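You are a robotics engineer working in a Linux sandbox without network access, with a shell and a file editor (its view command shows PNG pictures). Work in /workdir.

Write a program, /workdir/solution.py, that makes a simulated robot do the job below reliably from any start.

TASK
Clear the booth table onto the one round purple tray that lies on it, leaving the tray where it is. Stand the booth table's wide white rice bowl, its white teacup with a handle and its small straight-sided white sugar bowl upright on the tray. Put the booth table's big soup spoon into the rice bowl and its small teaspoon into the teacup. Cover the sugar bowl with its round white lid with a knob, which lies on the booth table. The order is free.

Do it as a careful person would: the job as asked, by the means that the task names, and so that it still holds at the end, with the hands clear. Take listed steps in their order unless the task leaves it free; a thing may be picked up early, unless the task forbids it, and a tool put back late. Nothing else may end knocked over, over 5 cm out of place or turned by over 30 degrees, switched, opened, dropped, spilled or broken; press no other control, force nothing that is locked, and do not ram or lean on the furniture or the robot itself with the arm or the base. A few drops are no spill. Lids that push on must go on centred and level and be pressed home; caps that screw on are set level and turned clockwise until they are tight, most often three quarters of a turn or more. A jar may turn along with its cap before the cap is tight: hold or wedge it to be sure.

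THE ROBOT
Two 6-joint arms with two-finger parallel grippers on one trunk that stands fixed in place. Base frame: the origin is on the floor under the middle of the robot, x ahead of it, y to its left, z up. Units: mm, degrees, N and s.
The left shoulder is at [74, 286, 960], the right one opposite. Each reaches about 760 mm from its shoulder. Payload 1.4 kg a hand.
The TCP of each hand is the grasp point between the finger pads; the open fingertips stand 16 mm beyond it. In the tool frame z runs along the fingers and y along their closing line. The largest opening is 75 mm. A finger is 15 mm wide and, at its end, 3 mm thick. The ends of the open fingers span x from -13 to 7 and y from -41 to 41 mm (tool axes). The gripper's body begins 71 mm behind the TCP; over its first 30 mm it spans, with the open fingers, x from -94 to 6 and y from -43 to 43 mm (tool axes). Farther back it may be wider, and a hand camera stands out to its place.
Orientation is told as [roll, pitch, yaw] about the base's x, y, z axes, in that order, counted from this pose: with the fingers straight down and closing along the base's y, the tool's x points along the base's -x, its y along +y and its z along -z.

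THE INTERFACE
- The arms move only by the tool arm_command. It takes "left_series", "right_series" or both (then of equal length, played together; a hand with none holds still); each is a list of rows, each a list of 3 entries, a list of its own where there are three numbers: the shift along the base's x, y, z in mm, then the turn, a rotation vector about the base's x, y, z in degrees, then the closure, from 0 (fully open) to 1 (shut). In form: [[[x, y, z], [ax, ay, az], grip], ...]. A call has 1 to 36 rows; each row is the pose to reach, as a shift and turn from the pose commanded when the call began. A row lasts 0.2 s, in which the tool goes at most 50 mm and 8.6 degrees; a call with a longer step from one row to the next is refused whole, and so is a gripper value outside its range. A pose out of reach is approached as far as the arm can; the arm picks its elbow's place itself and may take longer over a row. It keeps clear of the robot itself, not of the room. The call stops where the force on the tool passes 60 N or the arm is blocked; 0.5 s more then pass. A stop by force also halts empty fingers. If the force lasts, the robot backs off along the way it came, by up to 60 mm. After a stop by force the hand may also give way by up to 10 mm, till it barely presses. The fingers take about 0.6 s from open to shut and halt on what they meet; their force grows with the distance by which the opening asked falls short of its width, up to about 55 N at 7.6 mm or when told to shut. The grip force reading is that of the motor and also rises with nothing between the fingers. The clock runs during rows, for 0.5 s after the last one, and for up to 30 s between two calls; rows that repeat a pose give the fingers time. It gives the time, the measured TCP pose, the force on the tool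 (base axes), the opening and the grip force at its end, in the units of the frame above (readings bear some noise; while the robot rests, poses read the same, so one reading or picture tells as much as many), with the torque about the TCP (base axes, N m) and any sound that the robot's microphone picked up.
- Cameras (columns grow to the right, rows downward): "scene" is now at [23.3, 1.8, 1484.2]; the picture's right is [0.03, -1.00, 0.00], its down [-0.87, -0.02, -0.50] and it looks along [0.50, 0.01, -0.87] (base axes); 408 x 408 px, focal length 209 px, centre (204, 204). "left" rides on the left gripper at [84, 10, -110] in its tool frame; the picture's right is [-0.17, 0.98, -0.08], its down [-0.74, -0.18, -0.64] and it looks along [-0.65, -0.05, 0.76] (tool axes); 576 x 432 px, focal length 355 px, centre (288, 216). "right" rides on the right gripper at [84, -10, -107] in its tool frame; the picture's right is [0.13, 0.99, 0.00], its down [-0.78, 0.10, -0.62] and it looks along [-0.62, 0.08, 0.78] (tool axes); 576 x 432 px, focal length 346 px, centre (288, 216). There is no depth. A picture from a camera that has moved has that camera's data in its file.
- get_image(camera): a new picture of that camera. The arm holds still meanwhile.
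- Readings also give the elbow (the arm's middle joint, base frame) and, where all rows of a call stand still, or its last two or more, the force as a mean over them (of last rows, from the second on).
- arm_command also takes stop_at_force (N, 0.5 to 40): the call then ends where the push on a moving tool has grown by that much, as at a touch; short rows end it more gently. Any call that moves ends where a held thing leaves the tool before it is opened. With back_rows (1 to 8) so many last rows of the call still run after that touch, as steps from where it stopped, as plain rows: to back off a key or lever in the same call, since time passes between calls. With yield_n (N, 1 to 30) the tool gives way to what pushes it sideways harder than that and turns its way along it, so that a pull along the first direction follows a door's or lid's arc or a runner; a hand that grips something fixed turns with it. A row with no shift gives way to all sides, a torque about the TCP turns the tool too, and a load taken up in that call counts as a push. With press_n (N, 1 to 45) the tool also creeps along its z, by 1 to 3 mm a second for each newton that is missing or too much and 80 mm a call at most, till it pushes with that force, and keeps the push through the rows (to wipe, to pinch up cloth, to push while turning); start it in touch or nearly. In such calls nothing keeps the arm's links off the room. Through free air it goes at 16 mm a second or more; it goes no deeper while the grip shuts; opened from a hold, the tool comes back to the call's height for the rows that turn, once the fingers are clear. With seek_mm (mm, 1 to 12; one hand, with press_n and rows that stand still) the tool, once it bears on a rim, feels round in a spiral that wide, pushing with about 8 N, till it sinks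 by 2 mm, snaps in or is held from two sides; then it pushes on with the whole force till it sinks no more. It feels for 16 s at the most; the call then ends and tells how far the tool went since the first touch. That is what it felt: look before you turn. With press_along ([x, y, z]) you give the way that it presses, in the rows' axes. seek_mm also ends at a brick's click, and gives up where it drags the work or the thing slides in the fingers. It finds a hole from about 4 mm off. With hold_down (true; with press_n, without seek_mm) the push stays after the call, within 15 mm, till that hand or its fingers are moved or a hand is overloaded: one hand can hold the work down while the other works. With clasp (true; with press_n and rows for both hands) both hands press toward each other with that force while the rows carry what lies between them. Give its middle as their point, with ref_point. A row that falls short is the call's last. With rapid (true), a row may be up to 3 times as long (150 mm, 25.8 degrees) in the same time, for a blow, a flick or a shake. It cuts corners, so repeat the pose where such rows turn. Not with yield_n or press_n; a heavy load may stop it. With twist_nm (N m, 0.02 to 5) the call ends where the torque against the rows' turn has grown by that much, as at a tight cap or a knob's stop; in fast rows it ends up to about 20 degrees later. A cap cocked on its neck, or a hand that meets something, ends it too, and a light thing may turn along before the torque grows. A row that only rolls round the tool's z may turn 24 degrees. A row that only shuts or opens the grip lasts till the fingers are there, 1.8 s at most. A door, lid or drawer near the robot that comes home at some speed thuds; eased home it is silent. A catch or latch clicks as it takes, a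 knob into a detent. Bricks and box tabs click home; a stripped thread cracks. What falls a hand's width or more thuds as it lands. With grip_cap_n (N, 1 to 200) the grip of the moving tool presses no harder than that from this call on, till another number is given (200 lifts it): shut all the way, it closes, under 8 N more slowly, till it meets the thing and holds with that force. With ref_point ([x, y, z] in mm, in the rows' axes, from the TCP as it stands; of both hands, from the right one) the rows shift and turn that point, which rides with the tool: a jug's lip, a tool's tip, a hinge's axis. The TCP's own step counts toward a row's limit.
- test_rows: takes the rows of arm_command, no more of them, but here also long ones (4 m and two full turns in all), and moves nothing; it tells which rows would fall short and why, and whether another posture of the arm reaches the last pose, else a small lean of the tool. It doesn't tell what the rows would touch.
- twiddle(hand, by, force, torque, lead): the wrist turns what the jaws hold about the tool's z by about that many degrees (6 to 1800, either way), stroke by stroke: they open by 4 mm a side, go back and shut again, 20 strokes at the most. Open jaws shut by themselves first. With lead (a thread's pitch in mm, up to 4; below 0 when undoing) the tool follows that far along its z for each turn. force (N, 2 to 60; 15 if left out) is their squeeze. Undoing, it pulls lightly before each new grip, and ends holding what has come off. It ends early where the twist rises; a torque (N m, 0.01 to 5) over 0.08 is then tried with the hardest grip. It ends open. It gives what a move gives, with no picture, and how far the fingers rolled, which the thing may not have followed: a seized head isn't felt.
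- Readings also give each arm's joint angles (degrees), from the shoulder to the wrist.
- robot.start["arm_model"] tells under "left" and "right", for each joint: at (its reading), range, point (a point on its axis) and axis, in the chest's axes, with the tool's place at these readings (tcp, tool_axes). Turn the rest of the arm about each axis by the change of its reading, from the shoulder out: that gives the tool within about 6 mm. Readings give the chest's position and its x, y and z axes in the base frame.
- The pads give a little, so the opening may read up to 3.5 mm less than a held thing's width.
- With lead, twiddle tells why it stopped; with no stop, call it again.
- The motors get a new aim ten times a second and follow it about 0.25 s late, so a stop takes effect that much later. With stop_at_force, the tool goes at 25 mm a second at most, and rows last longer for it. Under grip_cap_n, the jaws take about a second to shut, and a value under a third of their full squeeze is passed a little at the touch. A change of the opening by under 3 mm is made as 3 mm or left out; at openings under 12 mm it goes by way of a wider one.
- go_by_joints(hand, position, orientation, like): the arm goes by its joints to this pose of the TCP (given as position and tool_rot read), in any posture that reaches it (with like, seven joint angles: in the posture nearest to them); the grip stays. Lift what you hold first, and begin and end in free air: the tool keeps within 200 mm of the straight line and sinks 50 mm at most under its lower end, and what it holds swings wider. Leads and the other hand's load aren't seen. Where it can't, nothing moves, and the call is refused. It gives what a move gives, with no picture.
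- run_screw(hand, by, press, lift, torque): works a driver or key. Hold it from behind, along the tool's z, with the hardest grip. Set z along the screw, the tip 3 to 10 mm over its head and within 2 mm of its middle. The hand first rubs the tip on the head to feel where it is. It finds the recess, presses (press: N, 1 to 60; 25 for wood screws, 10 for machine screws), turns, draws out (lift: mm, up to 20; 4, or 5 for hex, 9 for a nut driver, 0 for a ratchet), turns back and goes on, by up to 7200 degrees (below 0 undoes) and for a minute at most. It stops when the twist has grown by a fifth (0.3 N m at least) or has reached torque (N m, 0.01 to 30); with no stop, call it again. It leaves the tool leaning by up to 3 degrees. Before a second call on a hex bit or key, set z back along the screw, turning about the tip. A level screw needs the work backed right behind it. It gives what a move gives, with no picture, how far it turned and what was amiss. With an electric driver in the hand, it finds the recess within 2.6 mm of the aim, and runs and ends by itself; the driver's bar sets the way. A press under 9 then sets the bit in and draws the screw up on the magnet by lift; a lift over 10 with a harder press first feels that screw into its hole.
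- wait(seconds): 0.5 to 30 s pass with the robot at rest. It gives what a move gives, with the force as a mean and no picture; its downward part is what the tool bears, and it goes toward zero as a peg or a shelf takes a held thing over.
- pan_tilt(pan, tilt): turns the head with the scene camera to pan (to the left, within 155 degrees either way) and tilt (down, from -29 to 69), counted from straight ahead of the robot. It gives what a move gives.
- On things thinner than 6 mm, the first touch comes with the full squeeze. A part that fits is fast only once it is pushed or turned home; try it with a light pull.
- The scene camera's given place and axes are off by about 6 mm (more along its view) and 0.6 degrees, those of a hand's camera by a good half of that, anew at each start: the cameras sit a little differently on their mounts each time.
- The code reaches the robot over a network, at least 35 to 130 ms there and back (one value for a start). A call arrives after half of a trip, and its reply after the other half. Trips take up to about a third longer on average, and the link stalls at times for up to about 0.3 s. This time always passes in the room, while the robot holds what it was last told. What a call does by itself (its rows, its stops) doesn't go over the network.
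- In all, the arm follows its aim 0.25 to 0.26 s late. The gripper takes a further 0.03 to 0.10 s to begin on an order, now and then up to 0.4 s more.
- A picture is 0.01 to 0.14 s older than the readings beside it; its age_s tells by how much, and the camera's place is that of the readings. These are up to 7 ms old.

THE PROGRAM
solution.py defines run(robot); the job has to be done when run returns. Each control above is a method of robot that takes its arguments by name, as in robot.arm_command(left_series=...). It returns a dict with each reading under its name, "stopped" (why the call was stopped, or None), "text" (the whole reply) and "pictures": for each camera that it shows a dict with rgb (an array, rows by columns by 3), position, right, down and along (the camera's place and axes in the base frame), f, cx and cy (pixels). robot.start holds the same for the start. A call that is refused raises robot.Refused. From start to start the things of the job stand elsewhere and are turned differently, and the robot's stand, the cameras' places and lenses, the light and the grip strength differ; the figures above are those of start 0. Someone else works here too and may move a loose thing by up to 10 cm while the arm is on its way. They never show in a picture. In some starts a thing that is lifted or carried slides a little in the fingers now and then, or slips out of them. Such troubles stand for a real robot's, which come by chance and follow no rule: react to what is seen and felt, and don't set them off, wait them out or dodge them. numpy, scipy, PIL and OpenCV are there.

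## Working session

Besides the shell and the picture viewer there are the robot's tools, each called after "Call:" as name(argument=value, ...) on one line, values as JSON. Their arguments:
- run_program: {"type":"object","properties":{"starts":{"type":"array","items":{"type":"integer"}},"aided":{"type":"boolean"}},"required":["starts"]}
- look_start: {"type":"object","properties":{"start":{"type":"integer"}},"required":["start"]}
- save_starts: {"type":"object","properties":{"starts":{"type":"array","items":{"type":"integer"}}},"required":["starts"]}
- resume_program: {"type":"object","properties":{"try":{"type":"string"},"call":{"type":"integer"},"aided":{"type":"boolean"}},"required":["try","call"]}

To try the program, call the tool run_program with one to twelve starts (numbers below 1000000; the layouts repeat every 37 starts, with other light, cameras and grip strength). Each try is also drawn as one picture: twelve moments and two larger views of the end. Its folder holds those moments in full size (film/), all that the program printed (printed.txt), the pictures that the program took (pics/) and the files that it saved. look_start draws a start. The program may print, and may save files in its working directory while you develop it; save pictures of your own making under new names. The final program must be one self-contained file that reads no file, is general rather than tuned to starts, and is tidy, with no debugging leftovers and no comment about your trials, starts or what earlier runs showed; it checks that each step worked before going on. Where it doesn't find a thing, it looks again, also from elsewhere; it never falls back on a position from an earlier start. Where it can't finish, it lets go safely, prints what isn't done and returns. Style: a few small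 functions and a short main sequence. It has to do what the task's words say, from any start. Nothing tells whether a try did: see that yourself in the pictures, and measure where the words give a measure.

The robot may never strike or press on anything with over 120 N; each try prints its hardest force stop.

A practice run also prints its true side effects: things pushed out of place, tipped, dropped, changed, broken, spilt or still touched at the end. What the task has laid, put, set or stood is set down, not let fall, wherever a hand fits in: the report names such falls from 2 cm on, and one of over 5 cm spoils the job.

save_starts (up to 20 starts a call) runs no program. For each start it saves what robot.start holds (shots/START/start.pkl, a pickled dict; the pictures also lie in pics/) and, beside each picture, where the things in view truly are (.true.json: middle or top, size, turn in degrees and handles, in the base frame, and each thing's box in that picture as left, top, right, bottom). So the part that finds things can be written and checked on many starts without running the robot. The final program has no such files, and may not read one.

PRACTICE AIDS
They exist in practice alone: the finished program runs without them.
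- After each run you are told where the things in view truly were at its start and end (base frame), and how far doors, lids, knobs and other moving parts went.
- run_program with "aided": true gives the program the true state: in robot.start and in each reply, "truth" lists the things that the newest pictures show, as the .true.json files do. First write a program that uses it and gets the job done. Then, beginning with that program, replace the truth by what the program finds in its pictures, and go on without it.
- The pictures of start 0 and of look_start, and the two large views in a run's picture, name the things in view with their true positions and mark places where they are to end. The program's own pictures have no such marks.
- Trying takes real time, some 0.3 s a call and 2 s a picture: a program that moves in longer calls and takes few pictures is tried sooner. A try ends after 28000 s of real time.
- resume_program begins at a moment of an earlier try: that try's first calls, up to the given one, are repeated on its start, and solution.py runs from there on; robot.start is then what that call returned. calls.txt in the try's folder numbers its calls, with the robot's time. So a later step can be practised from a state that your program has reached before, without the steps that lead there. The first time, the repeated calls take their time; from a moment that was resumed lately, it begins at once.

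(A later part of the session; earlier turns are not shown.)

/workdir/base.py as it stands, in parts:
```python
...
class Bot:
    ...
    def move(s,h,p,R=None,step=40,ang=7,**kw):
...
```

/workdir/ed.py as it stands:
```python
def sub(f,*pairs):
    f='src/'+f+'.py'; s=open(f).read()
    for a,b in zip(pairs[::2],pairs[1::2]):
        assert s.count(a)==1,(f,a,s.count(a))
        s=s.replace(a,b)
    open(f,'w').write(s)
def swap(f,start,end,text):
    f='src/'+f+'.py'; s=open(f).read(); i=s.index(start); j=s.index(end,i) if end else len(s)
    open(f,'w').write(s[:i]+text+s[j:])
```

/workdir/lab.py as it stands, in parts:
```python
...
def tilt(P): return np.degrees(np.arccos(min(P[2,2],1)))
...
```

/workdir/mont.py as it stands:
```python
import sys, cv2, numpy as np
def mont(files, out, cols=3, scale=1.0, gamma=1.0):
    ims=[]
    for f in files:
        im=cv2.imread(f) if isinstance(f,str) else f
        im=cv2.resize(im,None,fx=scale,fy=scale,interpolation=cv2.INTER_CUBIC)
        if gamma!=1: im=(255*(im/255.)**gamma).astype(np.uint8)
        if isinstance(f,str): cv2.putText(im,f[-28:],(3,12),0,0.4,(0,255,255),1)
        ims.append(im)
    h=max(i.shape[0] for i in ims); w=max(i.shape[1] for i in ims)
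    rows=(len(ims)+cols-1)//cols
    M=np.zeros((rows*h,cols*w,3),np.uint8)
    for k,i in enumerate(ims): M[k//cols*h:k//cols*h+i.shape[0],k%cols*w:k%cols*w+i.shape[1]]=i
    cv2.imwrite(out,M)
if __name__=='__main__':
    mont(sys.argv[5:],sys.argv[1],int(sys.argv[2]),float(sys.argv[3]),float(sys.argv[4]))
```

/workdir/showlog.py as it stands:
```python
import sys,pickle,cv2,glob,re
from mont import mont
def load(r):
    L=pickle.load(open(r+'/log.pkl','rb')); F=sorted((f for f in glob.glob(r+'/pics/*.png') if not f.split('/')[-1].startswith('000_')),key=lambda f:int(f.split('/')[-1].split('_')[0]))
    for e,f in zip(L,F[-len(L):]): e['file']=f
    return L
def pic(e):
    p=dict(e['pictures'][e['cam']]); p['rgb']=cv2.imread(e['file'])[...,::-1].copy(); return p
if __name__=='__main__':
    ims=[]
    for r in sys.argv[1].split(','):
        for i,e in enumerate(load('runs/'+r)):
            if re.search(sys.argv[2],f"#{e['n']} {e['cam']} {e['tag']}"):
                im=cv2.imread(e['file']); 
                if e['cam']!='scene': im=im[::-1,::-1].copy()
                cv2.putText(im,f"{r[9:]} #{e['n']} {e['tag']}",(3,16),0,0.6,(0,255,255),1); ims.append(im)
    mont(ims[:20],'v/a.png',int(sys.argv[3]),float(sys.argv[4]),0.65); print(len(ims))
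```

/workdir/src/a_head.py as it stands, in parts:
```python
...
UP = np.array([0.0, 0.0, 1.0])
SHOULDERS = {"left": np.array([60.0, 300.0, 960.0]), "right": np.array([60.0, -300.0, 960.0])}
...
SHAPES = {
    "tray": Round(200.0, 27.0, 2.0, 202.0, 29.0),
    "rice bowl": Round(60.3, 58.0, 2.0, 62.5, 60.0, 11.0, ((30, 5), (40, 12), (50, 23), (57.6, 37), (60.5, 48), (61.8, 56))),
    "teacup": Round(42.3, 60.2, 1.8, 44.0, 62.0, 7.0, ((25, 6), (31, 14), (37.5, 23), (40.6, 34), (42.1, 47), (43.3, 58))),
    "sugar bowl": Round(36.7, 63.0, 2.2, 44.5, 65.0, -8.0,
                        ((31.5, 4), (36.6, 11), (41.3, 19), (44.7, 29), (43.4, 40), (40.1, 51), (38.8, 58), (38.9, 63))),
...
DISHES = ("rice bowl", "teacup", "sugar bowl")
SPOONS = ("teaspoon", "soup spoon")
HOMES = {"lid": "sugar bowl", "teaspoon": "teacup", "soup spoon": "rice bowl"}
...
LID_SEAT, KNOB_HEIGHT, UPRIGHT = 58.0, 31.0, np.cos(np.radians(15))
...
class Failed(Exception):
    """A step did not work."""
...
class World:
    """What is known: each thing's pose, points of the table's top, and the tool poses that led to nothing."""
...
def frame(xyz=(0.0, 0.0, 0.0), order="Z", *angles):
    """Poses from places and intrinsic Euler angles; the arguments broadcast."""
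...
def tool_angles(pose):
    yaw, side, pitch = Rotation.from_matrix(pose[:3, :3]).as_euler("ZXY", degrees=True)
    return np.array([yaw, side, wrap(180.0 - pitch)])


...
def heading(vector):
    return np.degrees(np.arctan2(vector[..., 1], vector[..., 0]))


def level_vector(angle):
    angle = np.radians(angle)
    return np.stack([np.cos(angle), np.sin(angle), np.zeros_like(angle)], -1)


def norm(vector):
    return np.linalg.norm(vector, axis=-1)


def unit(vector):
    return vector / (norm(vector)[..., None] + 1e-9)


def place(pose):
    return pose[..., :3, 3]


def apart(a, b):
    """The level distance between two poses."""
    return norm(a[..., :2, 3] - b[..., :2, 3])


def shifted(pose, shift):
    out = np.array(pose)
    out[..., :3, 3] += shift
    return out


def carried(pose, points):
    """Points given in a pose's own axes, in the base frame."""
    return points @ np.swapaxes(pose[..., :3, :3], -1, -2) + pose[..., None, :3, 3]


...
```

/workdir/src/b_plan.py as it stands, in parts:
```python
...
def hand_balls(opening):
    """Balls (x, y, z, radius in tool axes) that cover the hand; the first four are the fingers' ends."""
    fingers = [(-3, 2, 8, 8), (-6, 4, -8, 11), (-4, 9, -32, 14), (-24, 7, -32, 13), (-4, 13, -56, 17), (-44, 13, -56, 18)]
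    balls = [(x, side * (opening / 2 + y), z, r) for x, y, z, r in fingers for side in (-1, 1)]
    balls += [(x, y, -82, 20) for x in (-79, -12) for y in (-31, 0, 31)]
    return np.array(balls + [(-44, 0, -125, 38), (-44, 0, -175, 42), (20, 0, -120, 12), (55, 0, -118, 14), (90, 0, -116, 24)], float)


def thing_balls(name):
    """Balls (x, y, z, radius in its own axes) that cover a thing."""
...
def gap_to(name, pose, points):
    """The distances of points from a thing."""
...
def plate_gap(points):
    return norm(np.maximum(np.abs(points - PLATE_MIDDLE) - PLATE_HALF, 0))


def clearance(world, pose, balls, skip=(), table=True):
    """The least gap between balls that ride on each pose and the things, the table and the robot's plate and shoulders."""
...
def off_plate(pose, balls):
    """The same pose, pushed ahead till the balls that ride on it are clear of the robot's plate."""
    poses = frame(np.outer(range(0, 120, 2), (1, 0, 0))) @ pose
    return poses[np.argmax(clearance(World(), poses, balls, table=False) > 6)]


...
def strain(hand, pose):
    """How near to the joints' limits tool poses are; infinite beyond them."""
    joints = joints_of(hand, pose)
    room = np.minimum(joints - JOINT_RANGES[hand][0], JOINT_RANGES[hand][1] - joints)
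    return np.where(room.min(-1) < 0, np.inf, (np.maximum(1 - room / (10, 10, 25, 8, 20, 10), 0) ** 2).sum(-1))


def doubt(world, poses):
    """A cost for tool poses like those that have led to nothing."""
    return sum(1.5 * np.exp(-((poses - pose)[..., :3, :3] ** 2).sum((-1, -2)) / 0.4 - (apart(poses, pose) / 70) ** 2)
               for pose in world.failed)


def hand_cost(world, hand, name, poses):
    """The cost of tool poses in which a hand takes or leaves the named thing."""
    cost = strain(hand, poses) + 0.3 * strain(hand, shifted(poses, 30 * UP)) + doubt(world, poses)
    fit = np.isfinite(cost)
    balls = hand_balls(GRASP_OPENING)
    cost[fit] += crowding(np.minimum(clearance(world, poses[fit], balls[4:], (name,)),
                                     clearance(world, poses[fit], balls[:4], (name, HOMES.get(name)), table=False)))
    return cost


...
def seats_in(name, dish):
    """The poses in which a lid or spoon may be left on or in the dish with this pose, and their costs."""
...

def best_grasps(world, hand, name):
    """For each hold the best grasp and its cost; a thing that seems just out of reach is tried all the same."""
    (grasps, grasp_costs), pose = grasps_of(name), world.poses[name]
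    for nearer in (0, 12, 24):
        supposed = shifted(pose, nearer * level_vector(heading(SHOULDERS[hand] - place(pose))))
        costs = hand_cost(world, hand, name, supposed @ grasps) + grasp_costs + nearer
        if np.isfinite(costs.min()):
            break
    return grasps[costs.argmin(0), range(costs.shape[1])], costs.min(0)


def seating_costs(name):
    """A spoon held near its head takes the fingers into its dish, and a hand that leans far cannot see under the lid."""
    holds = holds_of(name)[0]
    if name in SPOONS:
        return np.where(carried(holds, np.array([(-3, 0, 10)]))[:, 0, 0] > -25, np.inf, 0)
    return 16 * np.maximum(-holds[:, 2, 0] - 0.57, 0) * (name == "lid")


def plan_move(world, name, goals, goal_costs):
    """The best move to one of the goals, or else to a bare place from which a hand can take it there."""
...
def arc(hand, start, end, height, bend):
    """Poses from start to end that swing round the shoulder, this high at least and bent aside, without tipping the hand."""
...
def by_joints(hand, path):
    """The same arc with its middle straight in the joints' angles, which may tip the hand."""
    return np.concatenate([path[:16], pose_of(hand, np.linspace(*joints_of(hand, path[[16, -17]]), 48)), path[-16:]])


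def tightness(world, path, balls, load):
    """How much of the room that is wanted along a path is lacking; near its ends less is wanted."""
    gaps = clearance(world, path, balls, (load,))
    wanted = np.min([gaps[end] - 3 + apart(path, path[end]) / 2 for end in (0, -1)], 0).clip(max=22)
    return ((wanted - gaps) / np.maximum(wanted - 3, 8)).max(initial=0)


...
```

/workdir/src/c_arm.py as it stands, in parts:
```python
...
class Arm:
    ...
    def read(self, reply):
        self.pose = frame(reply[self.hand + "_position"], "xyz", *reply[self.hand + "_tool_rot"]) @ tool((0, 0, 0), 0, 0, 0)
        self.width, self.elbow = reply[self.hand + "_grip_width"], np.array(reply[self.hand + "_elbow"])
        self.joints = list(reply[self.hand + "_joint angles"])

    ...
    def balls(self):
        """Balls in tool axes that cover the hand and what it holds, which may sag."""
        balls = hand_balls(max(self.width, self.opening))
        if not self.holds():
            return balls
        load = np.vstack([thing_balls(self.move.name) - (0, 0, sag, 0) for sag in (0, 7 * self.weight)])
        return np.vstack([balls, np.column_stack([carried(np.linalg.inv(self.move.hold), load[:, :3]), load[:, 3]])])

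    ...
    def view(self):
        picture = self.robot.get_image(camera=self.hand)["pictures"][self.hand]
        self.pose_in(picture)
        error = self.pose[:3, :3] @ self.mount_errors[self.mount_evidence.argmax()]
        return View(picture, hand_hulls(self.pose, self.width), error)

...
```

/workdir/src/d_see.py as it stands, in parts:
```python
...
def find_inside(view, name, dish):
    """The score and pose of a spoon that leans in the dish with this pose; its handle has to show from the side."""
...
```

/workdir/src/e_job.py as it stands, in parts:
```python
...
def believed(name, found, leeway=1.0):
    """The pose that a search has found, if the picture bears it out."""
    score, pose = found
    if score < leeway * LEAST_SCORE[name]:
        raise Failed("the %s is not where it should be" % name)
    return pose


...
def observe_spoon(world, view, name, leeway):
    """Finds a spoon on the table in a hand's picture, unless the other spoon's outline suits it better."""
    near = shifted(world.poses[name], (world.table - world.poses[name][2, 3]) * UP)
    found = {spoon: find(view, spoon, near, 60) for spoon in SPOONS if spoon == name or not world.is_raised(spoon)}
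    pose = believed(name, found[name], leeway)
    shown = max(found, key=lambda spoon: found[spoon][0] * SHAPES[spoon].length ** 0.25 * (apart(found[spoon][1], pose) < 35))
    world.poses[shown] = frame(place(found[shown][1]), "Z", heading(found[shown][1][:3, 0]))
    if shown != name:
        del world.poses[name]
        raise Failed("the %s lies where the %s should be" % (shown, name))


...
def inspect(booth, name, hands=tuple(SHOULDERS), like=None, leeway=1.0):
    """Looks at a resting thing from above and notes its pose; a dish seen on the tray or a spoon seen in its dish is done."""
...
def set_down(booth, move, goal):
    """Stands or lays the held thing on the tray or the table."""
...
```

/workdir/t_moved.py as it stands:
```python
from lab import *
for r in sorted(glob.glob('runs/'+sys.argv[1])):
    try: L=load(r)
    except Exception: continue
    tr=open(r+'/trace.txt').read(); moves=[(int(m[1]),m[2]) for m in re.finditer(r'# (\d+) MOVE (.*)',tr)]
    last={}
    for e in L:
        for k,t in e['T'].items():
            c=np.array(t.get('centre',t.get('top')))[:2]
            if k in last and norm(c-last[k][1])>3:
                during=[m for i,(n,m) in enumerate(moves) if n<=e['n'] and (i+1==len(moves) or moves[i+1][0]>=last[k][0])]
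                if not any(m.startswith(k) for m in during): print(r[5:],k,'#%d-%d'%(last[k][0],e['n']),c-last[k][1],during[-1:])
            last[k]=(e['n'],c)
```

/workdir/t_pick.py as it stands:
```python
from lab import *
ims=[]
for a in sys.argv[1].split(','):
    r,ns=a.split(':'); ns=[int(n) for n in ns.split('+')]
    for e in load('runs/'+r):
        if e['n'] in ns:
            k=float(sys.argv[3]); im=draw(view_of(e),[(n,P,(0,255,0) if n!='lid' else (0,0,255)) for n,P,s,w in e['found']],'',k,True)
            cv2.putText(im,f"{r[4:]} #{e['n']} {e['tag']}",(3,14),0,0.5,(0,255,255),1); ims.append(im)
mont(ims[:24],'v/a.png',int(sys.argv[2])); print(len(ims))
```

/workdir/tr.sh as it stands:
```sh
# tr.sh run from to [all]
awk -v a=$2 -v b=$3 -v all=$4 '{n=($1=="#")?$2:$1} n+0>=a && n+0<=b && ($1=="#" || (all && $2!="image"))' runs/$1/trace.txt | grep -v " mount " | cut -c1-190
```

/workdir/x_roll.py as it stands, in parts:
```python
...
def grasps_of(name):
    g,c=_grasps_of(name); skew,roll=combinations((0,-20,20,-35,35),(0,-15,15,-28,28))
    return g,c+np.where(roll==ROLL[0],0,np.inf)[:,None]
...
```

```bash
cd /workdir && bash tr.sh 030_start153 195 360 | grep -v "survey\|touch\|handle" | cut -c1-175
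```

```text
#   195 gripped 0.0 teaspoon 0.00 [485.9 100.4 857.8] yaw -102 tilt [ 27.  -20.2] ([508.0, 128.0, 752.0], -110.0, 13, [742.0, 763.0])
# 195 Failed: dropped on purpose teaspoon
#   203 observe teaspoon 0.46 [504.9 130.5 750.5] yaw -108 tilt [-0.5  0.1] ([508.0, 128.0, 752.0], -110.0, 13, [742.0, 763.0])
# 203 MOVE teaspoon left 0.6  [72.5  0.   0. ] [-15.   0.  52.]
#   205 observe teacup 0.76 [659.8 103.3 783.8] yaw -54 tilt [ 0.3 -0.1] ([666.0, 89.0, 780.0], -56.0, 0, [749.0, 811.0])
#   207 observe teaspoon 0.49 [507.3 132.4 750.3] yaw -107 tilt [-1.   0.3] ([508.0, 128.0, 752.0], -110.0, 13, [742.0, 763.0])
#   209 observe teaspoon 0.43 [509.1 126.9 746.3] yaw -108 tilt [ 1.3 -0.4] ([508.0, 128.0, 752.0], -110.0, 13, [742.0, 763.0])
#   217 gripped 7.0 teaspoon 0.00 [505.5 125.7 748.9] yaw -107 tilt [0.2 0.9] ([506.0, 129.0, 752.0], -108.0, 12, [742.0, 763.0])
#   219 unmoved 4 teacup 0.76 [656.1 102.6 783.8] yaw 0 tilt [0. 0.] ([666.0, 89.0, 780.0], -56.0, 0, [749.0, 811.0])
#   221 unmoved 4 teacup 0.65 [656.  102.7 783.8] yaw 0 tilt [0. 0.] ([666.0, 89.0, 780.0], -56.0, 0, [749.0, 811.0])
#   238 observe teacup 0.83 [659.9 100.9 780. ] yaw -54 tilt [1.5 1.4] ([666.0, 89.0, 780.0], -56.0, 0, [749.0, 811.0])
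#   238 observe teaspoon 0.57 [696.   98.4 797.6] yaw 159 tilt [ -9.6 -42.7] ([693.0, 95.0, 805.0], 159.0, 45, [750.0, 859.0])
#   243 observe soup spoon 0.59 [334.7 321.  750.4] yaw 152 tilt [0.5 1. ] ([346.0, 320.0, 754.0], 152.0, 0, [745.0, 763.0])
# 243 MOVE soup spoon left 0.8  [-27.8   0.    0. ] [ 11.7 -24.2  39. ]
#   245 observe rice bowl 0.76 [572.  -23.5 781.7] yaw -15 tilt [0.6 1.3] ([574.0, -24.0, 779.0], -43.0, 0, [749.0, 809.0])
#   247 observe soup spoon 0.61 [340.8 328.6 756.8] yaw 152 tilt [0.6 1.1] ([346.0, 320.0, 754.0], 152.0, 0, [745.0, 763.0])
#   249 observe soup spoon 0.52 [346.1 319.8 749.2] yaw 153 tilt [0.6 1.1] ([346.0, 320.0, 754.0], 152.0, 0, [745.0, 763.0])
#   258 gripped 9.4 soup spoon 0.00 [345.5 327.2 752.3] yaw 152 tilt [ 1.2 -0.7] ([348.0, 325.0, 754.0], 155.0, 6, [743.0, 766.0])
#   260 unmoved 3 rice bowl 0.69 [569.4 -23.5 781.7] yaw 0 tilt [0. 0.] ([574.0, -24.0, 779.0], -43.0, 0, [749.0, 809.0])
#   263 gripped 0.0 soup spoon 0.00 [599.4  32.5 887.3] yaw -155 tilt [-13.1 -40. ] ([609.0, 11.0, 802.0], -134.0, 31, [748.0, 857.0])
# 263 Failed: dropped on purpose soup spoon
#   271 observe soup spoon 0.46 [622.   -0.2 764.3] yaw -141 tilt [-0.1  0.2] ([609.0, 11.0, 802.0], -134.0, 31, [748.0, 857.0])
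# 271 Failed: no hand can move the soup spoon
#   279 observe rice bowl 0.82 [574.6 -19.4 789.8] yaw -0 tilt [-0.5  1.3] ([573.0, -23.0, 779.0], -43.0, 0, [749.0, 809.0])
#   281 observe soup spoon 0.48 [623.4   4.8 771.7] yaw -143 tilt [-0.5  0.7] ([609.0, 11.0, 802.0], -134.0, 31, [748.0, 857.0])
# 281 Failed: no hand can move the soup spoon
#   289 observe rice bowl 0.82 [575.1 -13.5 793.1] yaw 0 tilt [2.8 0.8] ([573.0, -23.0, 779.0], -43.0, 0, [749.0, 809.0])
#   291 observe soup spoon 0.45 [617.3  25.3 761.2] yaw -133 tilt [-0.3  0.3] ([609.0, 11.0, 802.0], -134.0, 31, [748.0, 857.0])
# 291 Failed: no hand can move the soup spoon
#   299 observe rice bowl 0.83 [576.1 -20.3 788.1] yaw -0 tilt [ 0.8 -0.1] ([573.0, -23.0, 779.0], -43.0, 0, [749.0, 809.0])
#   301 observe soup spoon 0.45 [615.8  20.3 761.2] yaw -135 tilt [ 0.1 -0.1] ([609.0, 11.0, 802.0], -134.0, 31, [748.0, 857.0])
# 301 Failed: no hand can move the soup spoon
#   309 observe rice bowl 0.81 [575.5 -19.8 787.7] yaw -0 tilt [ 0.7 -0. ] ([573.0, -23.0, 779.0], -43.0, 0, [749.0, 809.0])
#   311 observe soup spoon 0.49 [624.9  15.8 771.6] yaw -141 tilt [ 0.6 -0.7] ([609.0, 11.0, 802.0], -134.0, 31, [748.0, 857.0])
# 311 MOVE soup spoon left 36.6  [ 58.6 -28.   10. ] [-81.3  12.2  45.9]
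#   314 observe rice bowl 0.76 [573.4 -19.3 780. ] yaw 0 tilt [0.2 0.4] ([573.0, -23.0, 779.0], -43.0, 0, [749.0, 809.0])
#   316 observe soup spoon 0.47 [637.6   9.4 751.3] yaw -142 tilt [ 0.8 -1. ] ([609.0, 11.0, 802.0], -134.0, 31, [748.0, 857.0])
#   318 observe soup spoon 0.46 [628.5   7.3 756.5] yaw -139 tilt [-0.  0.] ([610.0, 9.0, 802.0], -136.0, 31, [748.0, 857.0])
#   333 gripped 2.5 soup spoon 0.00 [634.   -1.4 759.6] yaw -122 tilt [-15.3 -24.8] ([602.0, 5.0, 806.0], -116.0, 18, [770.0, 843.0])
#   335 unmoved 92 rice bowl 0.17 [482.3 -34.  780. ] yaw 0 tilt [0. 0.] ([573.0, -30.0, 779.0], -43.0, 0, [749.0, 809.0])
#   337 unmoved 111 rice bowl 0.22 [629.7  76.9 780. ] yaw 0 tilt [0. 0.] ([569.0, -32.0, 779.0], -41.0, 0, [749.0, 809.0])
#   353 observe rice bowl 0.81 [569.5  -8.1 792.4] yaw -0 tilt [-0.3  2.2] ([570.0, -10.0, 779.0], -43.0, 0, [749.0, 809.0])
#   353 observe soup spoon 0.54 [581.3 -55.8 811.7] yaw 100 tilt [-28.2  -2. ] ([579.0, -57.0, 802.0], 98.0, 31, [748.0, 856.0])
```

```bash
cd /workdir && grep -h unmoved runs/030_*/trace.txt | awk '{s=($5=="rice")?$7:$6; printf "%s/%s ", $4, s}'; echo; grep "MOVE\|Failed" runs/030_start150/trace.txt | cut -c1-110 | tail -n +6
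```

```text
4/0.77 4/0.78 5/0.63 4/0.70 4/0.73 65/0.25 4/0.67 4/0.55 2/0.50 5/0.71 5/0.71 100/0.33 108/0.17 5/0.75 5/0.74 5/0.75 5/0.75 4/0.75 5/0.49 4/0.63 4/0.78 5/0.69 4/0.66 4/0.59 3/0.28 4/0.77 4/0.76 4/0.65 3/0.69 92/0.17 111/0.22 4/0.75 4/0.65 3/0.61 3/0.55 59/0.59 4/0.77 4/0.53 3/0.64 3/0.62 2/0.56 3/0.79 4/0.78 3/0.67 5/0.63 5/0.63 5/0.63 4/0.34 5/0.66 5/0.65 4/0.51 5/0.70 2/0.45 
# 120 MOVE lid right 2.9  [15.  0. 40.] [15.  0. 40.]
# 156 Failed: the teaspoon is not where it should be
# 159 MOVE teaspoon right 2.8  [-22.   0. -14.] [ 66.8 -25.8  47.1]
# 175 Failed: no clear way for the right hand
# 195 MOVE teaspoon right 3.5  [-28.4   0.  -14. ] [-36.8  25.8  47.1]
# 210 Failed: no clear way for the right hand
# 230 MOVE teaspoon right 3.7  [-27.7   0.  -14. ] [ 34.1 -20.7  53.8]
# 247 Failed: no clear way for the right hand
# 267 MOVE teaspoon right 4.7  [-25.6   0.  -14. ] [-6.2 32.2 54.7]
# 284 Failed: no clear way for the right hand
# 304 MOVE teaspoon left 5.4 RELAY [-24.9   0.  -28. ] [-30.   0. -28.]
# 336 MOVE teaspoon right 1.4  [-31.8   0.   10. ] [-3.1  9.2 63. ]
# 380 MOVE soup spoon left 3.6  [-112.7    0.   -14. ] [-90.2  45.2  40.5]
# 398 Failed: dropped on purpose soup spoon
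# 406 Failed: no hand can move the soup spoon
# 414 Failed: no hand can move the soup spoon
# 422 Failed: no hand can move the soup spoon
# 430 Failed: no hand can move the soup spoon
# 438 Failed: the soup spoon is not where it should be
# 440 Failed: the soup spoon is not where it should be
# 442 Failed: the soup spoon is not where it should be
# 444 Failed: the soup spoon is not where it should be
# 446 Failed: the soup spoon is not where it should be
# 449 Failed: the soup spoon is not where it should be
# 452 Failed: the soup spoon is not where it should be
# 462 Failed: the soup spoon is not where it should be
# 464 Failed: the soup spoon is not where it should be
# 474 Failed: the soup spoon is not where it should be
# 474 Failed: the soup spoon is nowhere to be seen
```

```bash
cd /workdir && bash tr.sh 030_start150 169 178 1 | cut -c1-170; cat > t_way2.py <<'E'
from lab import *
W=World({'tray':frame((772,-111,752)),'rice bowl':frame((704,-9,756)),'teacup':frame((726,-235,756),'Z',-160),'sugar bowl':frame((655,-137,756)),'lid':frame((655,-137,814)),'teaspoon':frame((198,188,752),'Z',155),'soup spoon':frame((606,233,752),'Z',64)})
m=plan_move(W,'teaspoon',*seats_in('teaspoon',W.poses['teacup'])); print(m.hand,m.cost,tool_angles(W.poses['teaspoon']@m.grasp),tool_angles(m.goal@m.hold))
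load=thing_balls('teaspoon'); balls=np.vstack([hand_balls(6),np.column_stack([carried(np.linalg.inv(m.hold),load[:,:3]),load[:,3]])])
g=W.poses['teaspoon']@m.grasp; start=shifted(off_plate(shifted(g,60*UP),balls),-30*UP); end=shifted(m.goal@m.hold,70*UP)
for h in (790,850,920,1000):
  for f in (lambda p:p,lambda p:by_joints(m.hand,p)):
    p=f(arc(m.hand,start,end,h,0)); G=clearance(W,p,balls,('teaspoon',)); k=G.argmin(); pts=carried(p[k],balls[:,:3])
    print(h,'%.2f'%tightness(W,p,balls,'teaspoon'),G[::6].round(),k,place(p[k]),'plate',(plate_gap(pts)-16-balls[:,3]).min().round(),(plate_gap(pts)-16-balls[:,3]).argmin(),'sh',[(norm(pts-s)-110-balls[:,3]).min().round() for s in SHOULDERS.values()])
E
python3 t_way2.py
```

```text
169 379.0 r 3 [-2.8 -2.6 -5. ] [216.1, 178.3, 777.7] [0.0, 13.9, -30.0] F [2.0, 1.9, 1.0] w 36.0 0.1 
170 380.2 r 3 [ 1.8  1.3 -3.5] [217.7, 179.9, 776.4] [0.6, 14.1, -29.9] F [0.3, 2.0, 1.0] w 36.0 0.2 
171 381.5 r 3 [-1.2 -0.8 -3.4] [216.6, 179.4, 774.7] [0.1, 14.0, -29.8] F [2.0, 2.3, 2.1] w 35.7 0.1 
172 382.9 r 4 [16.1 -1.4 -7. ] [220.7, 178.2, 773.9] [-0.6, 15.7, -29.4] F [-6.2, -8.3, 3.7] w 35.7 0.1 
# 172    touch True [ 4.3 -0.2  2.5]
173 384.5 r 3 [0. 0. 0.] [225.5, 179.9, 773.8] [-0.2, 15.3, -29.7] F [-3.7, -4.3, 2.9] w 7.0 49.9 
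#   173 gripped 7.0 teaspoon 0.00 [199.6 194.6 764. ] yaw 150 tilt [0.5 1.2] ([202.0, 191.0, 759.0], 155.0, 0, [752.0, 766.0])
174 386.7 r 8 [38.   1.7 33.5] [267.5, 179.0, 796.9] [-0.3, 14.8, -30.0] F [-6.3, -7.3, -0.1] w 7.0 50.4 
#   175 unmoved 5 teacup 0.75 [ 735.8 -229.   792. ] yaw 0 tilt [0. 0.] ([726.0, -235.0, 787.0], -160.0, 0, [756.0, 818.0])
# 175 Failed: no clear way for the right hand
176 388.6 r 3 [-1.6  2.5 15.4] [265.5, 176.9, 798.7] [-1.1, 14.3, -30.0] F [-1.1, -2.4, -1.6] w 7.0 50.1 
177 390.6 r 7 [-42.3   2.4   1.5] [224.9, 179.1, 802.8] [-0.4, 13.7, -29.6] F [4.5, 7.6, -1.0] w 7.0 50.0 
178 392.2 r 5 [ -2.1  -3.7 -26.4] [226.1, 178.9, 788.8] [-0.4, 14.0, -29.8] F [-1.9, -2.5, 2.0] w 7.0 49.8 
right 2.825392340297736 [-25.   0. -14.] [-36.8  25.8  47.1]
790 2.20 [  8.   8.   8.  28.  44.  49.  55.  63.  34. -10.  14.  28.  28.  28.] 56 [ 685.3 -181.2  916.4] plate 371.0 22 sh [np.float64(514.0), np.float64(400.0)]
790 2.21 [  8.   8.   8.  33.  36.  36.  40.  42.  16. -11.  17.  28.  28.  28.] 56 [ 701.1 -180.4  903.8] plate 381.0 22 sh [np.float64(528.0), np.float64(407.0)]
850 1.86 [ 8.  4.  0. 20. 86. 85. 84. 85. 50. -2. 12. 28. 28. 28.] 55 [ 675.3 -168.1  922.1] plate 363.0 22 sh [np.float64(499.0), np.float64(396.0)]
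850 2.29 [  8.   4.   0.  24.  78.  71.  68.  64.  26. -12.  16.  28.  28.  28.] 56 [ 697.9 -181.5  910.9] plate 380.0 22 sh [np.float64(526.0), np.float64(405.0)]
920 1.51 [  8.  -1.  14.  39.  86. 134. 125. 116.  69.   2.  12.  28.  28.  28.] 59 [ 701.7 -224.2  935.4] plate 390.0 22 sh [np.float64(551.0), np.float64(403.0)]
920 1.76 [  8.  -1.  14.  39.  93. 121. 108.  95.  46.  -3.  16.  28.  28.  28.] 55 [ 686.4 -170.1  919.8] plate 371.0 22 sh [np.float64(511.0), np.float64(401.0)]
1000 1.46 [  8.   3.  75. 110. 106. 141. 197. 182. 133.  70.  61.  77.  57.  32.] 5 [274.  147.5 866.3] plate -2.0 29 sh [np.float64(75.0), np.float64(337.0)]
1000 1.46 [  8.   3.  75. 108. 111. 156. 185. 154. 111.  59.  59.  77.  57.  32.] 5 [274.  147.5 866.3] plate -2.0 29 sh [np.float64(75.0), np.float64(337.0)]
```

```bash
cd /workdir && bash tr.sh 030_start155 120 260 | grep -v "survey\|touch\|handle" | cut -c1-165 | head -50
```

```text
#   122 gripped 0.0 lid 0.00 [ 525.5 -154.3  939.3] yaw 0 tilt [0.4 0.2] ([467.0, -189.0, 776.0], -59.0, 138, [726.0, 826.0])
# 122 Failed: dropped on purpose lid
# 130 Failed: the sugar bowl is open
#   132 lying lid 0.63 [ 488.5 -180.7  801. ] yaw 71 tilt [-27.   28.1] ([475.0, -194.0, 776.0], -54.0, 138, [732.0, 820.0])
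# 132 MOVE lid right 1.0  [  7.1 -25.9   4.7] [-30.   0.  35.]
#   134 observe sugar bowl 0.82 [ 579.4 -138.9  799.1] yaw -30 tilt [ 1.7 -2.3] ([577.0, -148.0, 793.0], -1.0, 0, [760.0, 825.0])
#   136 lying lid 0.49 [ 465.7 -180.6  783.8] yaw -167 tilt [ 33.9 -78.8] ([475.0, -194.0, 776.0], -54.0, 138, [732.0, 820.0])
#   136 observe lid 0.29 [ 493.1 -191.2  760.4] yaw -0 tilt [-0.1  5.1] ([475.0, -194.0, 776.0], -54.0, 138, [732.0, 820.0])
# 136 Failed: the lid is not where it should be
#   144 lying lid 0.62 [ 488.9 -177.5  801.9] yaw 54 tilt [-27.3  28.3] ([475.0, -194.0, 776.0], -54.0, 138, [732.0, 820.0])
# 144 MOVE lid right 1.3  [44.8  0.6 -4.3] [60.  0. 35.]
#   146 observe sugar bowl 0.82 [ 573.4 -138.6  795.5] yaw -30 tilt [2. 1.] ([577.0, -148.0, 793.0], -1.0, 0, [760.0, 825.0])
#   148 lying lid 0.52 [ 466.2 -185.1  786.7] yaw -143 tilt [ 47.3 -58.9] ([475.0, -194.0, 776.0], -54.0, 138, [732.0, 820.0])
#   148 observe lid 0.28 [ 491.4 -171.1  786.1] yaw -1 tilt [-4.2  7. ] ([475.0, -194.0, 776.0], -54.0, 138, [732.0, 820.0])
# 148 Failed: the lid is not where it should be
#   156 lying lid 0.63 [ 489.4 -177.1  802.3] yaw 36 tilt [-27.2  29.2] ([475.0, -194.0, 776.0], -54.0, 138, [732.0, 820.0])
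# 156 MOVE lid right 1.4  [  7.2 -26.    3.6] [-30.   0.  35.]
#   158 observe sugar bowl 0.82 [ 579.8 -138.4  800.4] yaw -30 tilt [ 1.9 -1.6] ([577.0, -148.0, 793.0], -1.0, 0, [760.0, 825.0])
#   160 lying lid 0.54 [ 469.6 -182.3  793.8] yaw -160 tilt [ 24.9 -63.9] ([475.0, -194.0, 776.0], -54.0, 138, [732.0, 820.0])
#   160 observe lid 0.31 [ 466.6 -183.2  813.5] yaw -0 tilt [-4.6  1.7] ([475.0, -194.0, 776.0], -54.0, 138, [732.0, 820.0])
# 160 Failed: the lid is not where it should be
#   168 lying lid 0.63 [ 489.3 -177.8  802.1] yaw 36 tilt [-26.8  29.4] ([475.0, -194.0, 776.0], -54.0, 138, [732.0, 820.0])
# 168 MOVE lid right 1.4  [  7.  -25.7   3.6] [-30.   0.  35.]
#   170 observe sugar bowl 0.81 [ 578.  -138.1  795.6] yaw -30 tilt [ 1.4 -1.2] ([577.0, -148.0, 793.0], -1.0, 0, [760.0, 825.0])
#   172 lying lid 0.57 [ 487.2 -176.9  799.1] yaw 36 tilt [-22.9  24.9] ([475.0, -194.0, 776.0], -54.0, 138, [732.0, 820.0])
#   174 observe lid 0.51 [ 480.2 -176.3  788.6] yaw -6 tilt [-27.2  26.2] ([475.0, -194.0, 776.0], -54.0, 138, [732.0, 820.0])
#   176 observe lid 0.36 [ 481.4 -181.5  790.1] yaw -6 tilt [-27.7  26.2] ([475.0, -194.0, 776.0], -54.0, 138, [732.0, 820.0])
#   179 gripped 0.0 lid 0.00 [ 481.2 -180.3  790.2] yaw -6 tilt [-23.  25.] ([475.0, -194.0, 776.0], -54.0, 138, [732.0, 820.0])
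# 179 Failed: the fingers missed the lid
#   187 lying lid 0.63 [ 489.  -177.3  801.9] yaw 54 tilt [-27.6  29.3] ([475.0, -194.0, 776.0], -54.0, 138, [732.0, 820.0])
# 187 MOVE lid right 2.0  [32.9 -8.6 -4.4] [60.  0. 35.]
#   189 observe sugar bowl 0.81 [ 577.4 -140.7  799.8] yaw -30 tilt [ 3.6 -0. ] ([577.0, -148.0, 793.0], -1.0, 0, [760.0, 825.0])
#   191 lying lid 0.58 [ 485.9 -175.9  796.6] yaw 20 tilt [-23.4  25.8] ([475.0, -194.0, 776.0], -54.0, 138, [732.0, 820.0])
#   193 observe lid 0.51 [ 481.6 -176.8  792.1] yaw -6 tilt [-25.1  26.1] ([475.0, -194.0, 776.0], -54.0, 138, [732.0, 820.0])
#   195 observe lid 0.45 [ 481.9 -180.   791.2] yaw -6 tilt [-24.9  26.3] ([475.0, -194.0, 776.0], -54.0, 138, [732.0, 820.0])
#   198 gripped 0.0 lid 0.00 [ 480.6 -179.6  790.7] yaw -6 tilt [-23.5  26.3] ([475.0, -194.0, 776.0], -54.0, 138, [732.0, 820.0])
# 198 Failed: the fingers missed the lid
#   206 lying lid 0.65 [ 488.6 -177.9  801.4] yaw 54 tilt [-27.8  28.5] ([475.0, -194.0, 776.0], -54.0, 138, [732.0, 820.0])
# 206 MOVE lid right 3.3  [  7.5 -26.5   4.1] [-30.   0.  35.]
#   208 observe sugar bowl 0.80 [ 578.3 -137.6  795.1] yaw -30 tilt [ 1.4 -1.4] ([577.0, -148.0, 793.0], -1.0, 0, [760.0, 825.0])
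#   210 lying lid 0.51 [ 475.3 -174.5  785.3] yaw 36 tilt [-27.7  26.8] ([475.0, -194.0, 776.0], -54.0, 138, [732.0, 820.0])
#   210 observe lid 0.29 [ 542.2 -184.2  806.6] yaw -0 tilt [ 0.1 -0.4] ([475.0, -194.0, 776.0], -54.0, 138, [732.0, 820.0])
# 210 Failed: the lid is not where it should be
#   218 lying lid 0.62 [ 489.2 -177.2  802.2] yaw 36 tilt [-27.8  29.4] ([475.0, -194.0, 776.0], -54.0, 138, [732.0, 820.0])
# 218 MOVE lid right 3.4  [ 20.9 -18.1  -1.8] [60.  0. 35.]
#   220 observe sugar bowl 0.82 [ 577.5 -140.7  799.8] yaw -30 tilt [ 3.3 -0.4] ([577.0, -148.0, 793.0], -1.0, 0, [760.0, 825.0])
#   222 lying lid 0.55 [ 487.6 -177.2  799.1] yaw 53 tilt [-23.4  25. ] ([475.0, -194.0, 776.0], -54.0, 138, [732.0, 820.0])
#   222 observe lid 0.29 [ 499.3 -153.9  777.8] yaw -0 tilt [-1.6  0.7] ([475.0, -194.0, 776.0], -54.0, 138, [732.0, 820.0])
# 222 Failed: the lid is not where it should be
#   230 observe teaspoon 0.62 [205.5  86.3 773.7] yaw 30 tilt [ 0.3 -0.5] ([214.0, 74.0, 763.0], 30.0, 0, [756.0, 770.0])
```

```bash
cd /workdir && bash tr.sh 030_start155 360 400 | grep -v "survey\|handle" | cut -c1-165 | head -30;  python3 t_moved.py '030_start155'; grep -A8 "unmoved 59" runs/030_start155/trace.txt | head -3 | cut -c1-170; grep "MOVE soup" runs/030_start155/trace.txt
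```

```text
#   360 unmoved 3 rice bowl 0.61 [610.4   2.4 789.3] yaw 0 tilt [0. 0.] ([615.0, 4.0, 790.0], 72.0, 0, [760.0, 820.0])
#   363 gripped 0.0 soup spoon 0.00 [572.   31.7 882.3] yaw 57 tilt [-33.7  -3.5] ([540.0, 39.0, 765.0], 45.0, 4, [755.0, 776.0])
# 363 Failed: dropped on purpose soup spoon
#   371 observe rice bowl 0.81 [619.5   2.4 799. ] yaw 30 tilt [ 1.9 -0.4] ([616.0, 2.0, 790.0], 73.0, 0, [760.0, 820.0])
#   371 observe soup spoon 0.17 [584.5 -47.4 812.9] yaw 52 tilt [-9.4 21.4] ([540.0, 39.0, 765.0], 45.0, 4, [755.0, 776.0])
# 371 Failed: the soup spoon is not where it should be
#   374 observe soup spoon 0.49 [535.   41.9 774.5] yaw 43 tilt [ 0.8 -0.8] ([540.0, 39.0, 765.0], 45.0, 4, [755.0, 776.0])
# 374 MOVE soup spoon left 4.1  [-136.9    0.   -28. ] [-131.7   24.2   11. ]
#   377 observe rice bowl 0.79 [621.4   5.3 793.8] yaw 30 tilt [ 1.  -0.4] ([616.0, 2.0, 790.0], 73.0, 0, [760.0, 820.0])
#   379 observe soup spoon 0.52 [546.3  38.4 773.5] yaw 44 tilt [ 0.2 -0.2] ([540.0, 39.0, 765.0], 45.0, 4, [755.0, 776.0])
#   381 observe soup spoon 0.57 [542.2  33.9 760.5] yaw 44 tilt [ 0.9 -1. ] ([540.0, 39.0, 765.0], 45.0, 4, [755.0, 776.0])
# 388    touch True [ 1.   0.6 -1.5]
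#   389 gripped 9.6 soup spoon 0.00 [545.7  33.9 774.6] yaw 44 tilt [-0.1 -0.4] ([541.0, 39.0, 765.0], 46.0, 2, [755.0, 775.0])
#   391 unmoved 3 rice bowl 0.55 [619.2   2.9 793.7] yaw 0 tilt [0. 0.] ([616.0, 2.0, 790.0], 73.0, 0, [760.0, 820.0])
# 393 Failed: the left arm stopped: stopped in row 10 (left hand): the held thing left the tool; the commanded pose is now the measured one
030_start155 rice bowl #448-464 [ 41. -42.] ['soup spoon left 6.0  [37.7  0.  38. ] [ 33.3 -24.2  -1. ]']
030_start155 tray #448-464 [ 17. -15.] ['soup spoon left 6.0  [37.7  0.  38. ] [ 33.3 -24.2  -1. ]']
030_start155 teacup #448-464 [ 7. -6.] ['soup spoon left 6.0  [37.7  0.  38. ] [ 33.3 -24.2  -1. ]']
030_start155 sugar bowl #448-464 [ 7. -6.] ['soup spoon left 6.0  [37.7  0.  38. ] [ 33.3 -24.2  -1. ]']
030_start155 teaspoon #448-464 [ 7. -7.] ['soup spoon left 6.0  [37.7  0.  38. ] [ 33.3 -24.2  -1. ]']
#   464 unmoved 59 rice bowl 0.59 [656.9 -43.9 785.4] yaw 0 tilt [0. 0.] ([658.0, -41.0, 790.0], 74.0, 0, [760.0, 820.0])
# 464 Failed: the rice bowl has moved
465 1040.4 l 3 [-2.4  1.9  1.4] [467.9, -56.8, 812.1] [0.4, -38.0, 33.6] F [4.0, -6.5, -0.4] w 1.6 51.4 
# 344 MOVE soup spoon left 1.6  [28.9  0.  20. ] [ 78.3 -24.2 -19. ]
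# 374 MOVE soup spoon left 4.1  [-136.9    0.   -28. ] [-131.7   24.2   11. ]
# 441 MOVE soup spoon left 6.0  [37.7  0.  38. ] [ 33.3 -24.2  -1. ]
# 487 MOVE soup spoon right 10.3  [ 34.7 -15.   30. ] [-44.8  35.4 -14.7]
```

```bash
cd /workdir && bash tr.sh 030_start155 441 464 1 | cut -c1-150; python3 t_pick.py 030_start155:446+448 2 0.8
```

```text
#   441 observe soup spoon 0.43 [506.4   7.8 765.4] yaw 58 tilt [ 0.3 -0.2] ([516.0, -2.0, 766.0], 59.0, 17, [749.0, 782.0])
# 441 MOVE soup spoon left 6.0  [37.7  0.  38. ] [ 33.3 -24.2  -1. ]
442 1005.6 r 30 [-355.4 -657.3  152.2] [88.9, -687.0, 1075.9] [0.1, -28.9, -85.9] F [0.0, -3.4, 1.2] w 74.5 0.0 
443 1009.9 l 18 [ 308.2 -550.6 -136.1] [542.2, 78.0, 947.4] [-30.7, 8.0, 40.3] F [-4.6, 1.3, -0.6] w 74.8 0.0 
#   444 observe rice bowl 0.75 [617.8   0.6 785.4] yaw 30 tilt [ 2.  -1.2] ([617.0, 1.0, 790.0], 72.0, 0, [760.0, 820.0])
445 1012.2 l 5 [-105.3  -72.6  -44.4] [438.4, 1.3, 895.8] [-9.8, 0.2, 45.0] F [3.4, -2.1, 0.4] w 74.8 0.0 
#   446 observe soup spoon 0.37 [521.7  -3.1 756.3] yaw 53 tilt [ 0.1 -0.1] ([516.0, -2.0, 766.0], 59.0, 17, [749.0, 782.0])
447 1017.0 l 7 [  43.5  -56.7 -107.2] [481.7, -52.7, 794.4] [-0.5, -37.8, 33.9] F [4.4, -5.1, -0.1] w 35.9 0.1 
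#   448 observe soup spoon 0.37 [537.6   7.4 752.2] yaw 60 tilt [ 0.8 -0.5] ([516.0, -2.0, 766.0], 59.0, 17, [749.0, 782.0])
449 1019.7 l 5 [ 12.1   5.9 -19.9] [485.6, -51.4, 786.0] [0.7, -37.8, 32.2] F [-9.5, 8.4, 3.9] w 35.5 0.0 
450 1020.8 l 3 [ 1.1 -0.3 -4.7] [485.8, -51.4, 786.3] [1.7, -37.6, 31.6] F [-4.2, 1.1, 5.6] w 35.5 0.0 
451 1022.0 l 3 [-0.2  0.2 -7. ] [485.3, -51.8, 782.2] [1.6, -37.7, 31.6] F [-4.0, 0.9, 6.8] w 35.5 0.1 
452 1023.1 l 3 [-0.  0. -4.] [485.1, -52.1, 778.2] [1.6, -37.8, 31.6] F [-6.8, 5.7, 6.5] w 35.5 0.0 
453 1024.3 l 3 [-0.3 -0.2 -4.2] [485.0, -52.2, 778.0] [1.5, -37.8, 31.6] F [-6.7, 3.2, 6.8] w 35.5 0.1 
454 1025.4 l 3 [ 2.3 -2.5 -0.3] [485.4, -52.3, 777.6] [1.7, -37.8, 31.4] F [-3.4, -0.8, 8.2] w 35.2 0.0 
# 454    touch True [-7.8 -0.5 17.3]
455 1027.8 l 9 [-26.6 -11.2  49.4] [470.0, -59.3, 792.2] [-0.1, -38.5, 33.4] F [8.0, -9.7, -2.2] w 35.9 0.0 
456 1028.9 l 3 [-1.4 -1.4 -4.8] [468.0, -58.7, 790.2] [0.0, -38.2, 33.4] F [3.3, -2.9, -1.4] w 35.9 0.0 
457 1030.5 l 5 [ -2.6   4.3 -18.5] [469.0, -59.6, 786.8] [-0.4, -38.3, 33.7] F [0.4, 0.6, 1.4] w 35.9 0.0 
458 1031.6 l 3 [ 0.4  0.8 -4. ] [467.7, -57.6, 780.6] [0.0, -38.2, 33.5] F [-0.2, 0.1, 1.9] w 35.9 0.1 
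459 1032.8 l 3 [ 0.1 -0.9 -0.6] [467.9, -59.1, 779.7] [0.2, -37.9, 33.1] F [-5.5, 6.5, 1.2] w 35.9 0.1 
460 1033.9 l 3 [ 0.4  1.  -6.5] [468.4, -59.2, 778.0] [0.0, -38.5, 33.2] F [4.4, -5.5, 2.8] w 35.9 0.6 
461 1035.1 l 3 [ 0.7  1.2 -4.9] [469.3, -58.3, 777.7] [0.1, -38.4, 33.3] F [-2.1, 4.3, 3.0] w 35.9 0.1 
# 461    touch True [ 1.5  0.7 -0.9]
462 1036.6 l 3 [0. 0. 0.] [470.4, -56.9, 780.2] [0.0, -39.0, 33.9] F [0.6, -2.7, 4.9] w 1.6 51.2 
#   462 gripped 1.6 soup spoon 0.00 [524.8 -20.3 777.3] yaw 34 tilt [ 0.6 -0.8] ([526.0, -13.0, 772.0], 42.0, 89, [739.0, 804.0])
463 1038.8 l 8 [ 6.3 -2.1 52.6] [468.6, -56.0, 801.9] [0.8, -38.6, 33.4] F [0.0, 1.5, -2.9] w 1.6 51.3 
#   464 unmoved 59 rice bowl 0.59 [656.9 -43.9 785.4] yaw 0 tilt [0. 0.] ([658.0, -41.0, 790.0], 74.0, 0, [760.0, 820.0])
# 464 Failed: the rice bowl has moved
2
```

View /workdir/v/a.png

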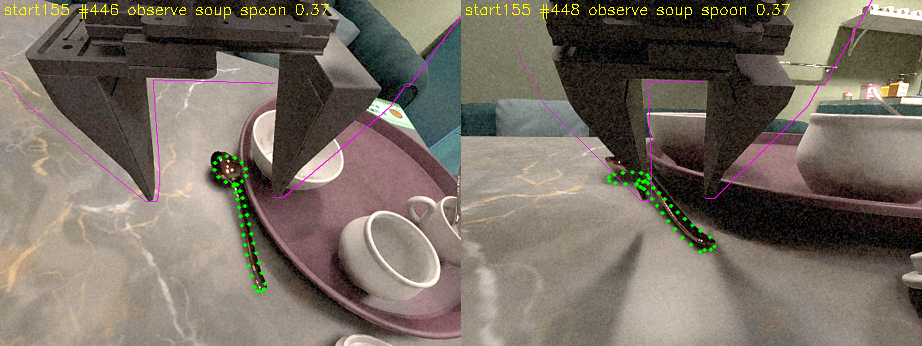

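```bash
cd /workdir && cat > e36.py <<'E'
from ed import *
sub('b_plan','''def hand_cost(world, hand, name, poses):
    """The cost of tool poses in which a hand takes or leaves the named thing."""
    cost = strain(hand, poses) + 0.3 * strain(hand, shifted(poses, 30 * UP)) + doubt(world, poses)
''','''def hand_cost(world, hand, name, poses, stretch=0.0):
    """The cost of tool poses in which a hand takes or leaves the named thing, if the arm reached so much farther."""
    nearer = shifted(poses, stretch * level_vector(heading(SHOULDERS[hand] - place(poses))))
    cost = strain(hand, nearer) + 0.3 * strain(hand, shifted(nearer, 30 * UP)) + doubt(world, poses) + stretch
''')
swap('b_plan','def best_grasps','def seating_costs','''def best_grasps(world, hand, name):
    """For each hold the best grasp that turns the thing against no other, and its cost.
    A thing that seems just out of reach is tried all the same."""
    (grasps, grasp_costs), pose = grasps_of(name), world.poses[name]
    gaps = clearance(world, pose @ grasps @ np.linalg.inv(grasps[0]), thing_balls(name), (name,), table=False)
    grasp_costs = np.where(gaps < np.minimum(gaps[0] - 3, 5), np.inf, grasp_costs)
    for stretch in (0, 12, 24):
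        costs = hand_cost(world, hand, name, pose @ grasps, stretch) + grasp_costs
        if np.isfinite(costs.min()):
            break
    return grasps[costs.argmin(0), range(costs.shape[1])], costs.min(0)


''')
sub('e_job','''    pose = believed(name, found[name], leeway)
''','''    pose = believed(name, found[name], leeway)
    points = carried(pose, thing_balls(name)[:, :3])
    sight = np.linspace(points, points + 70 * unit(view.eye - points), 8)
    if any((gap_to(dish, world.poses[dish], sight).min(0) < -8).sum() > 1 for dish in DISHES if dish in world.poses):
        raise Failed("the %s does not lie on the table" % name)
''')
E
cat > t_occ.py <<'E'
from lab import *
for r in sorted(glob.glob('runs/030_*')+glob.glob('runs/02[67]_*')):
    L=load(r); out=[]
    for e in L:
        for n,P,s,w in e['found']:
            if n in SPOONS and w=='observe' and e['cam']!='scene' and e[e['cam']+'_grip_width']>70 and s>0.32 and tilt(P)<8:
                eye=np.array(e['pictures'][e['cam']]['position']); pts=carried(P,thing_balls(n)[:,:3]); sight=np.linspace(pts,pts+70*unit(eye-pts),8)
                D={d:frame((*(np.array(e['T'][d]['centre'])-(d=='teacup')*13*level_vector(e['T'][d]['yaw']))[:2],e['T'][d]['foot_top_z'][0]),'Z',e['T'][d]['yaw']) for d in DISHES}
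                k=max((gap_to(d,D[d],sight).min(0)<-8).sum() for d in D); g=min(norm((pts-place(D[d]))[:,:2]).min()-SHAPES[d].radius for d in D)
                if k or g<5: out.append('#%d %s k%d g%.0f z%.0f'%(e['n'],n[:3],k,g,e['T'][n]['centre'][2]-place(D['sugar bowl'])[2]))
    if out: print(r[5:],*out)
E
python3 t_occ.py
```

```text
030_start134 #268 sou k2 g-35 z54 #281 sou k0 g-8 z54
030_start153 #271 sou k4 g-48 z53 #281 sou k3 g-48 z53 #291 sou k3 g-57 z53 #301 sou k3 g-53 z53 #311 sou k4 g-56 z53 #316 sou k4 g-48 z53
```

```bash
cd /workdir && python3 - <<'E'
s=open('e36.py').read()
i=s.index("sub('e_job'")
s=s[:i]+'''sub('e_job',"""    pose = believed(name, found[name], leeway)
""","""    pose = believed(name, found[name], leeway)
    parts = pose @ frame(thing_balls(name)[:, :3])
    if any(apart(parts, world.poses[dish]).min() < SHAPES[dish].radius - 20 for dish in DISHES if dish in world.poses):
        raise Failed("the %s does not lie on the table" % name)
""",
"""            set_down(booth, arm.move, world.poses[arm.move.name])
""","""            set_down(booth, arm.move, world.poses[arm.move.name])
            world.failed.append(arm.bound_for)
""",
"def step(booth):",\'\'\'def check_finished(booth):
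    """Looks once more at the lid and the spoons; one that is no longer at its dish is not done."""
    for name in sorted(booth.done.intersection(HOMES)):
        booth.world.poses[name] = shifted(booth.world.poses[HOMES[name]], LID_SEAT * UP)
        booth.done.remove(name)
        inspect(booth, name, leeway=0.85)
        booth.done.add(name)


def step(booth):\'\'\',
"""    if move is None:
""","""    if move is None:
        check_finished(booth)
""",
"def observe_inside(world, view, name):","def observe_inside(world, view, name, leeway):",
"find_inside(view, name, world.poses[HOMES[name]]), 0.9)","find_inside(view, name, world.poses[HOMES[name]]), 0.9 * leeway)",
"observe_inside(world, view, name)\\n","observe_inside(world, view, name, leeway)\\n")
'''
open('e36.py','w').write(s)
E
python3 e36.py && bash build.sh && sed -n '/^def next_move/,$p' src/e_job.py
```

```text
def next_move(booth):
    """The next move that the job needs, or None: the dishes first, then the lid and the spoons."""
    world = booth.world
    left = [name for name in JOB if name not in booth.done and booth.tries[name] < MAX_TRIES
            and (name in DISHES or HOMES[name] in booth.done)]
    dishes = [name for name in left if name in DISHES]
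    for name in dishes or left[:1]:
        if name in HOMES or name not in world.poses or booth.tries[name] or (name == "teacup" and not booth.tries):
            locate(booth, name)
    if booth.done.intersection(left):
        return next_move(booth)
    if dishes:
        return plan_dish(world, dishes)
    return plan_move(world, left[0], *seats_in(left[0], world.poses[HOMES[left[0]]])) if left else None


def check_finished(booth):
    """Looks once more at the lid and the spoons; one that is no longer at its dish is not done."""
    for name in sorted(booth.done.intersection(HOMES)):
        booth.world.poses[name] = shifted(booth.world.poses[HOMES[name]], LID_SEAT * UP)
        booth.done.remove(name)
        inspect(booth, name, leeway=0.85)
        booth.done.add(name)


def step(booth):
    """Looks the table over and moves one thing; tells whether there was any to move."""
    survey(booth)
    move = next_move(booth)
    if move is None:
        check_finished(booth)
        return False
    booth.tries[move.name] += 1
    booth.overview_before[move.name] = booth.overview
    if not np.isfinite(move.cost):
        raise Failed("no hand can move the %s" % move.name)
    carry_out(booth, move)
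    if move.final and move.name in HOMES:
        booth.done.add(move.name)
    return True


def run(robot):
    booth = Booth(robot)
    for _ in range(MAX_STEPS):
        try:
            if not step(booth):
                break
        except Failed as trouble:
            print("A step failed: %s." % trouble)
            recover(booth)
    for name in JOB:
        if name not in booth.done:
            print("Not done: the %s is not %s the %s." % (name, "in" if name in SPOONS else "on", HOMES.get(name, "tray")))
```

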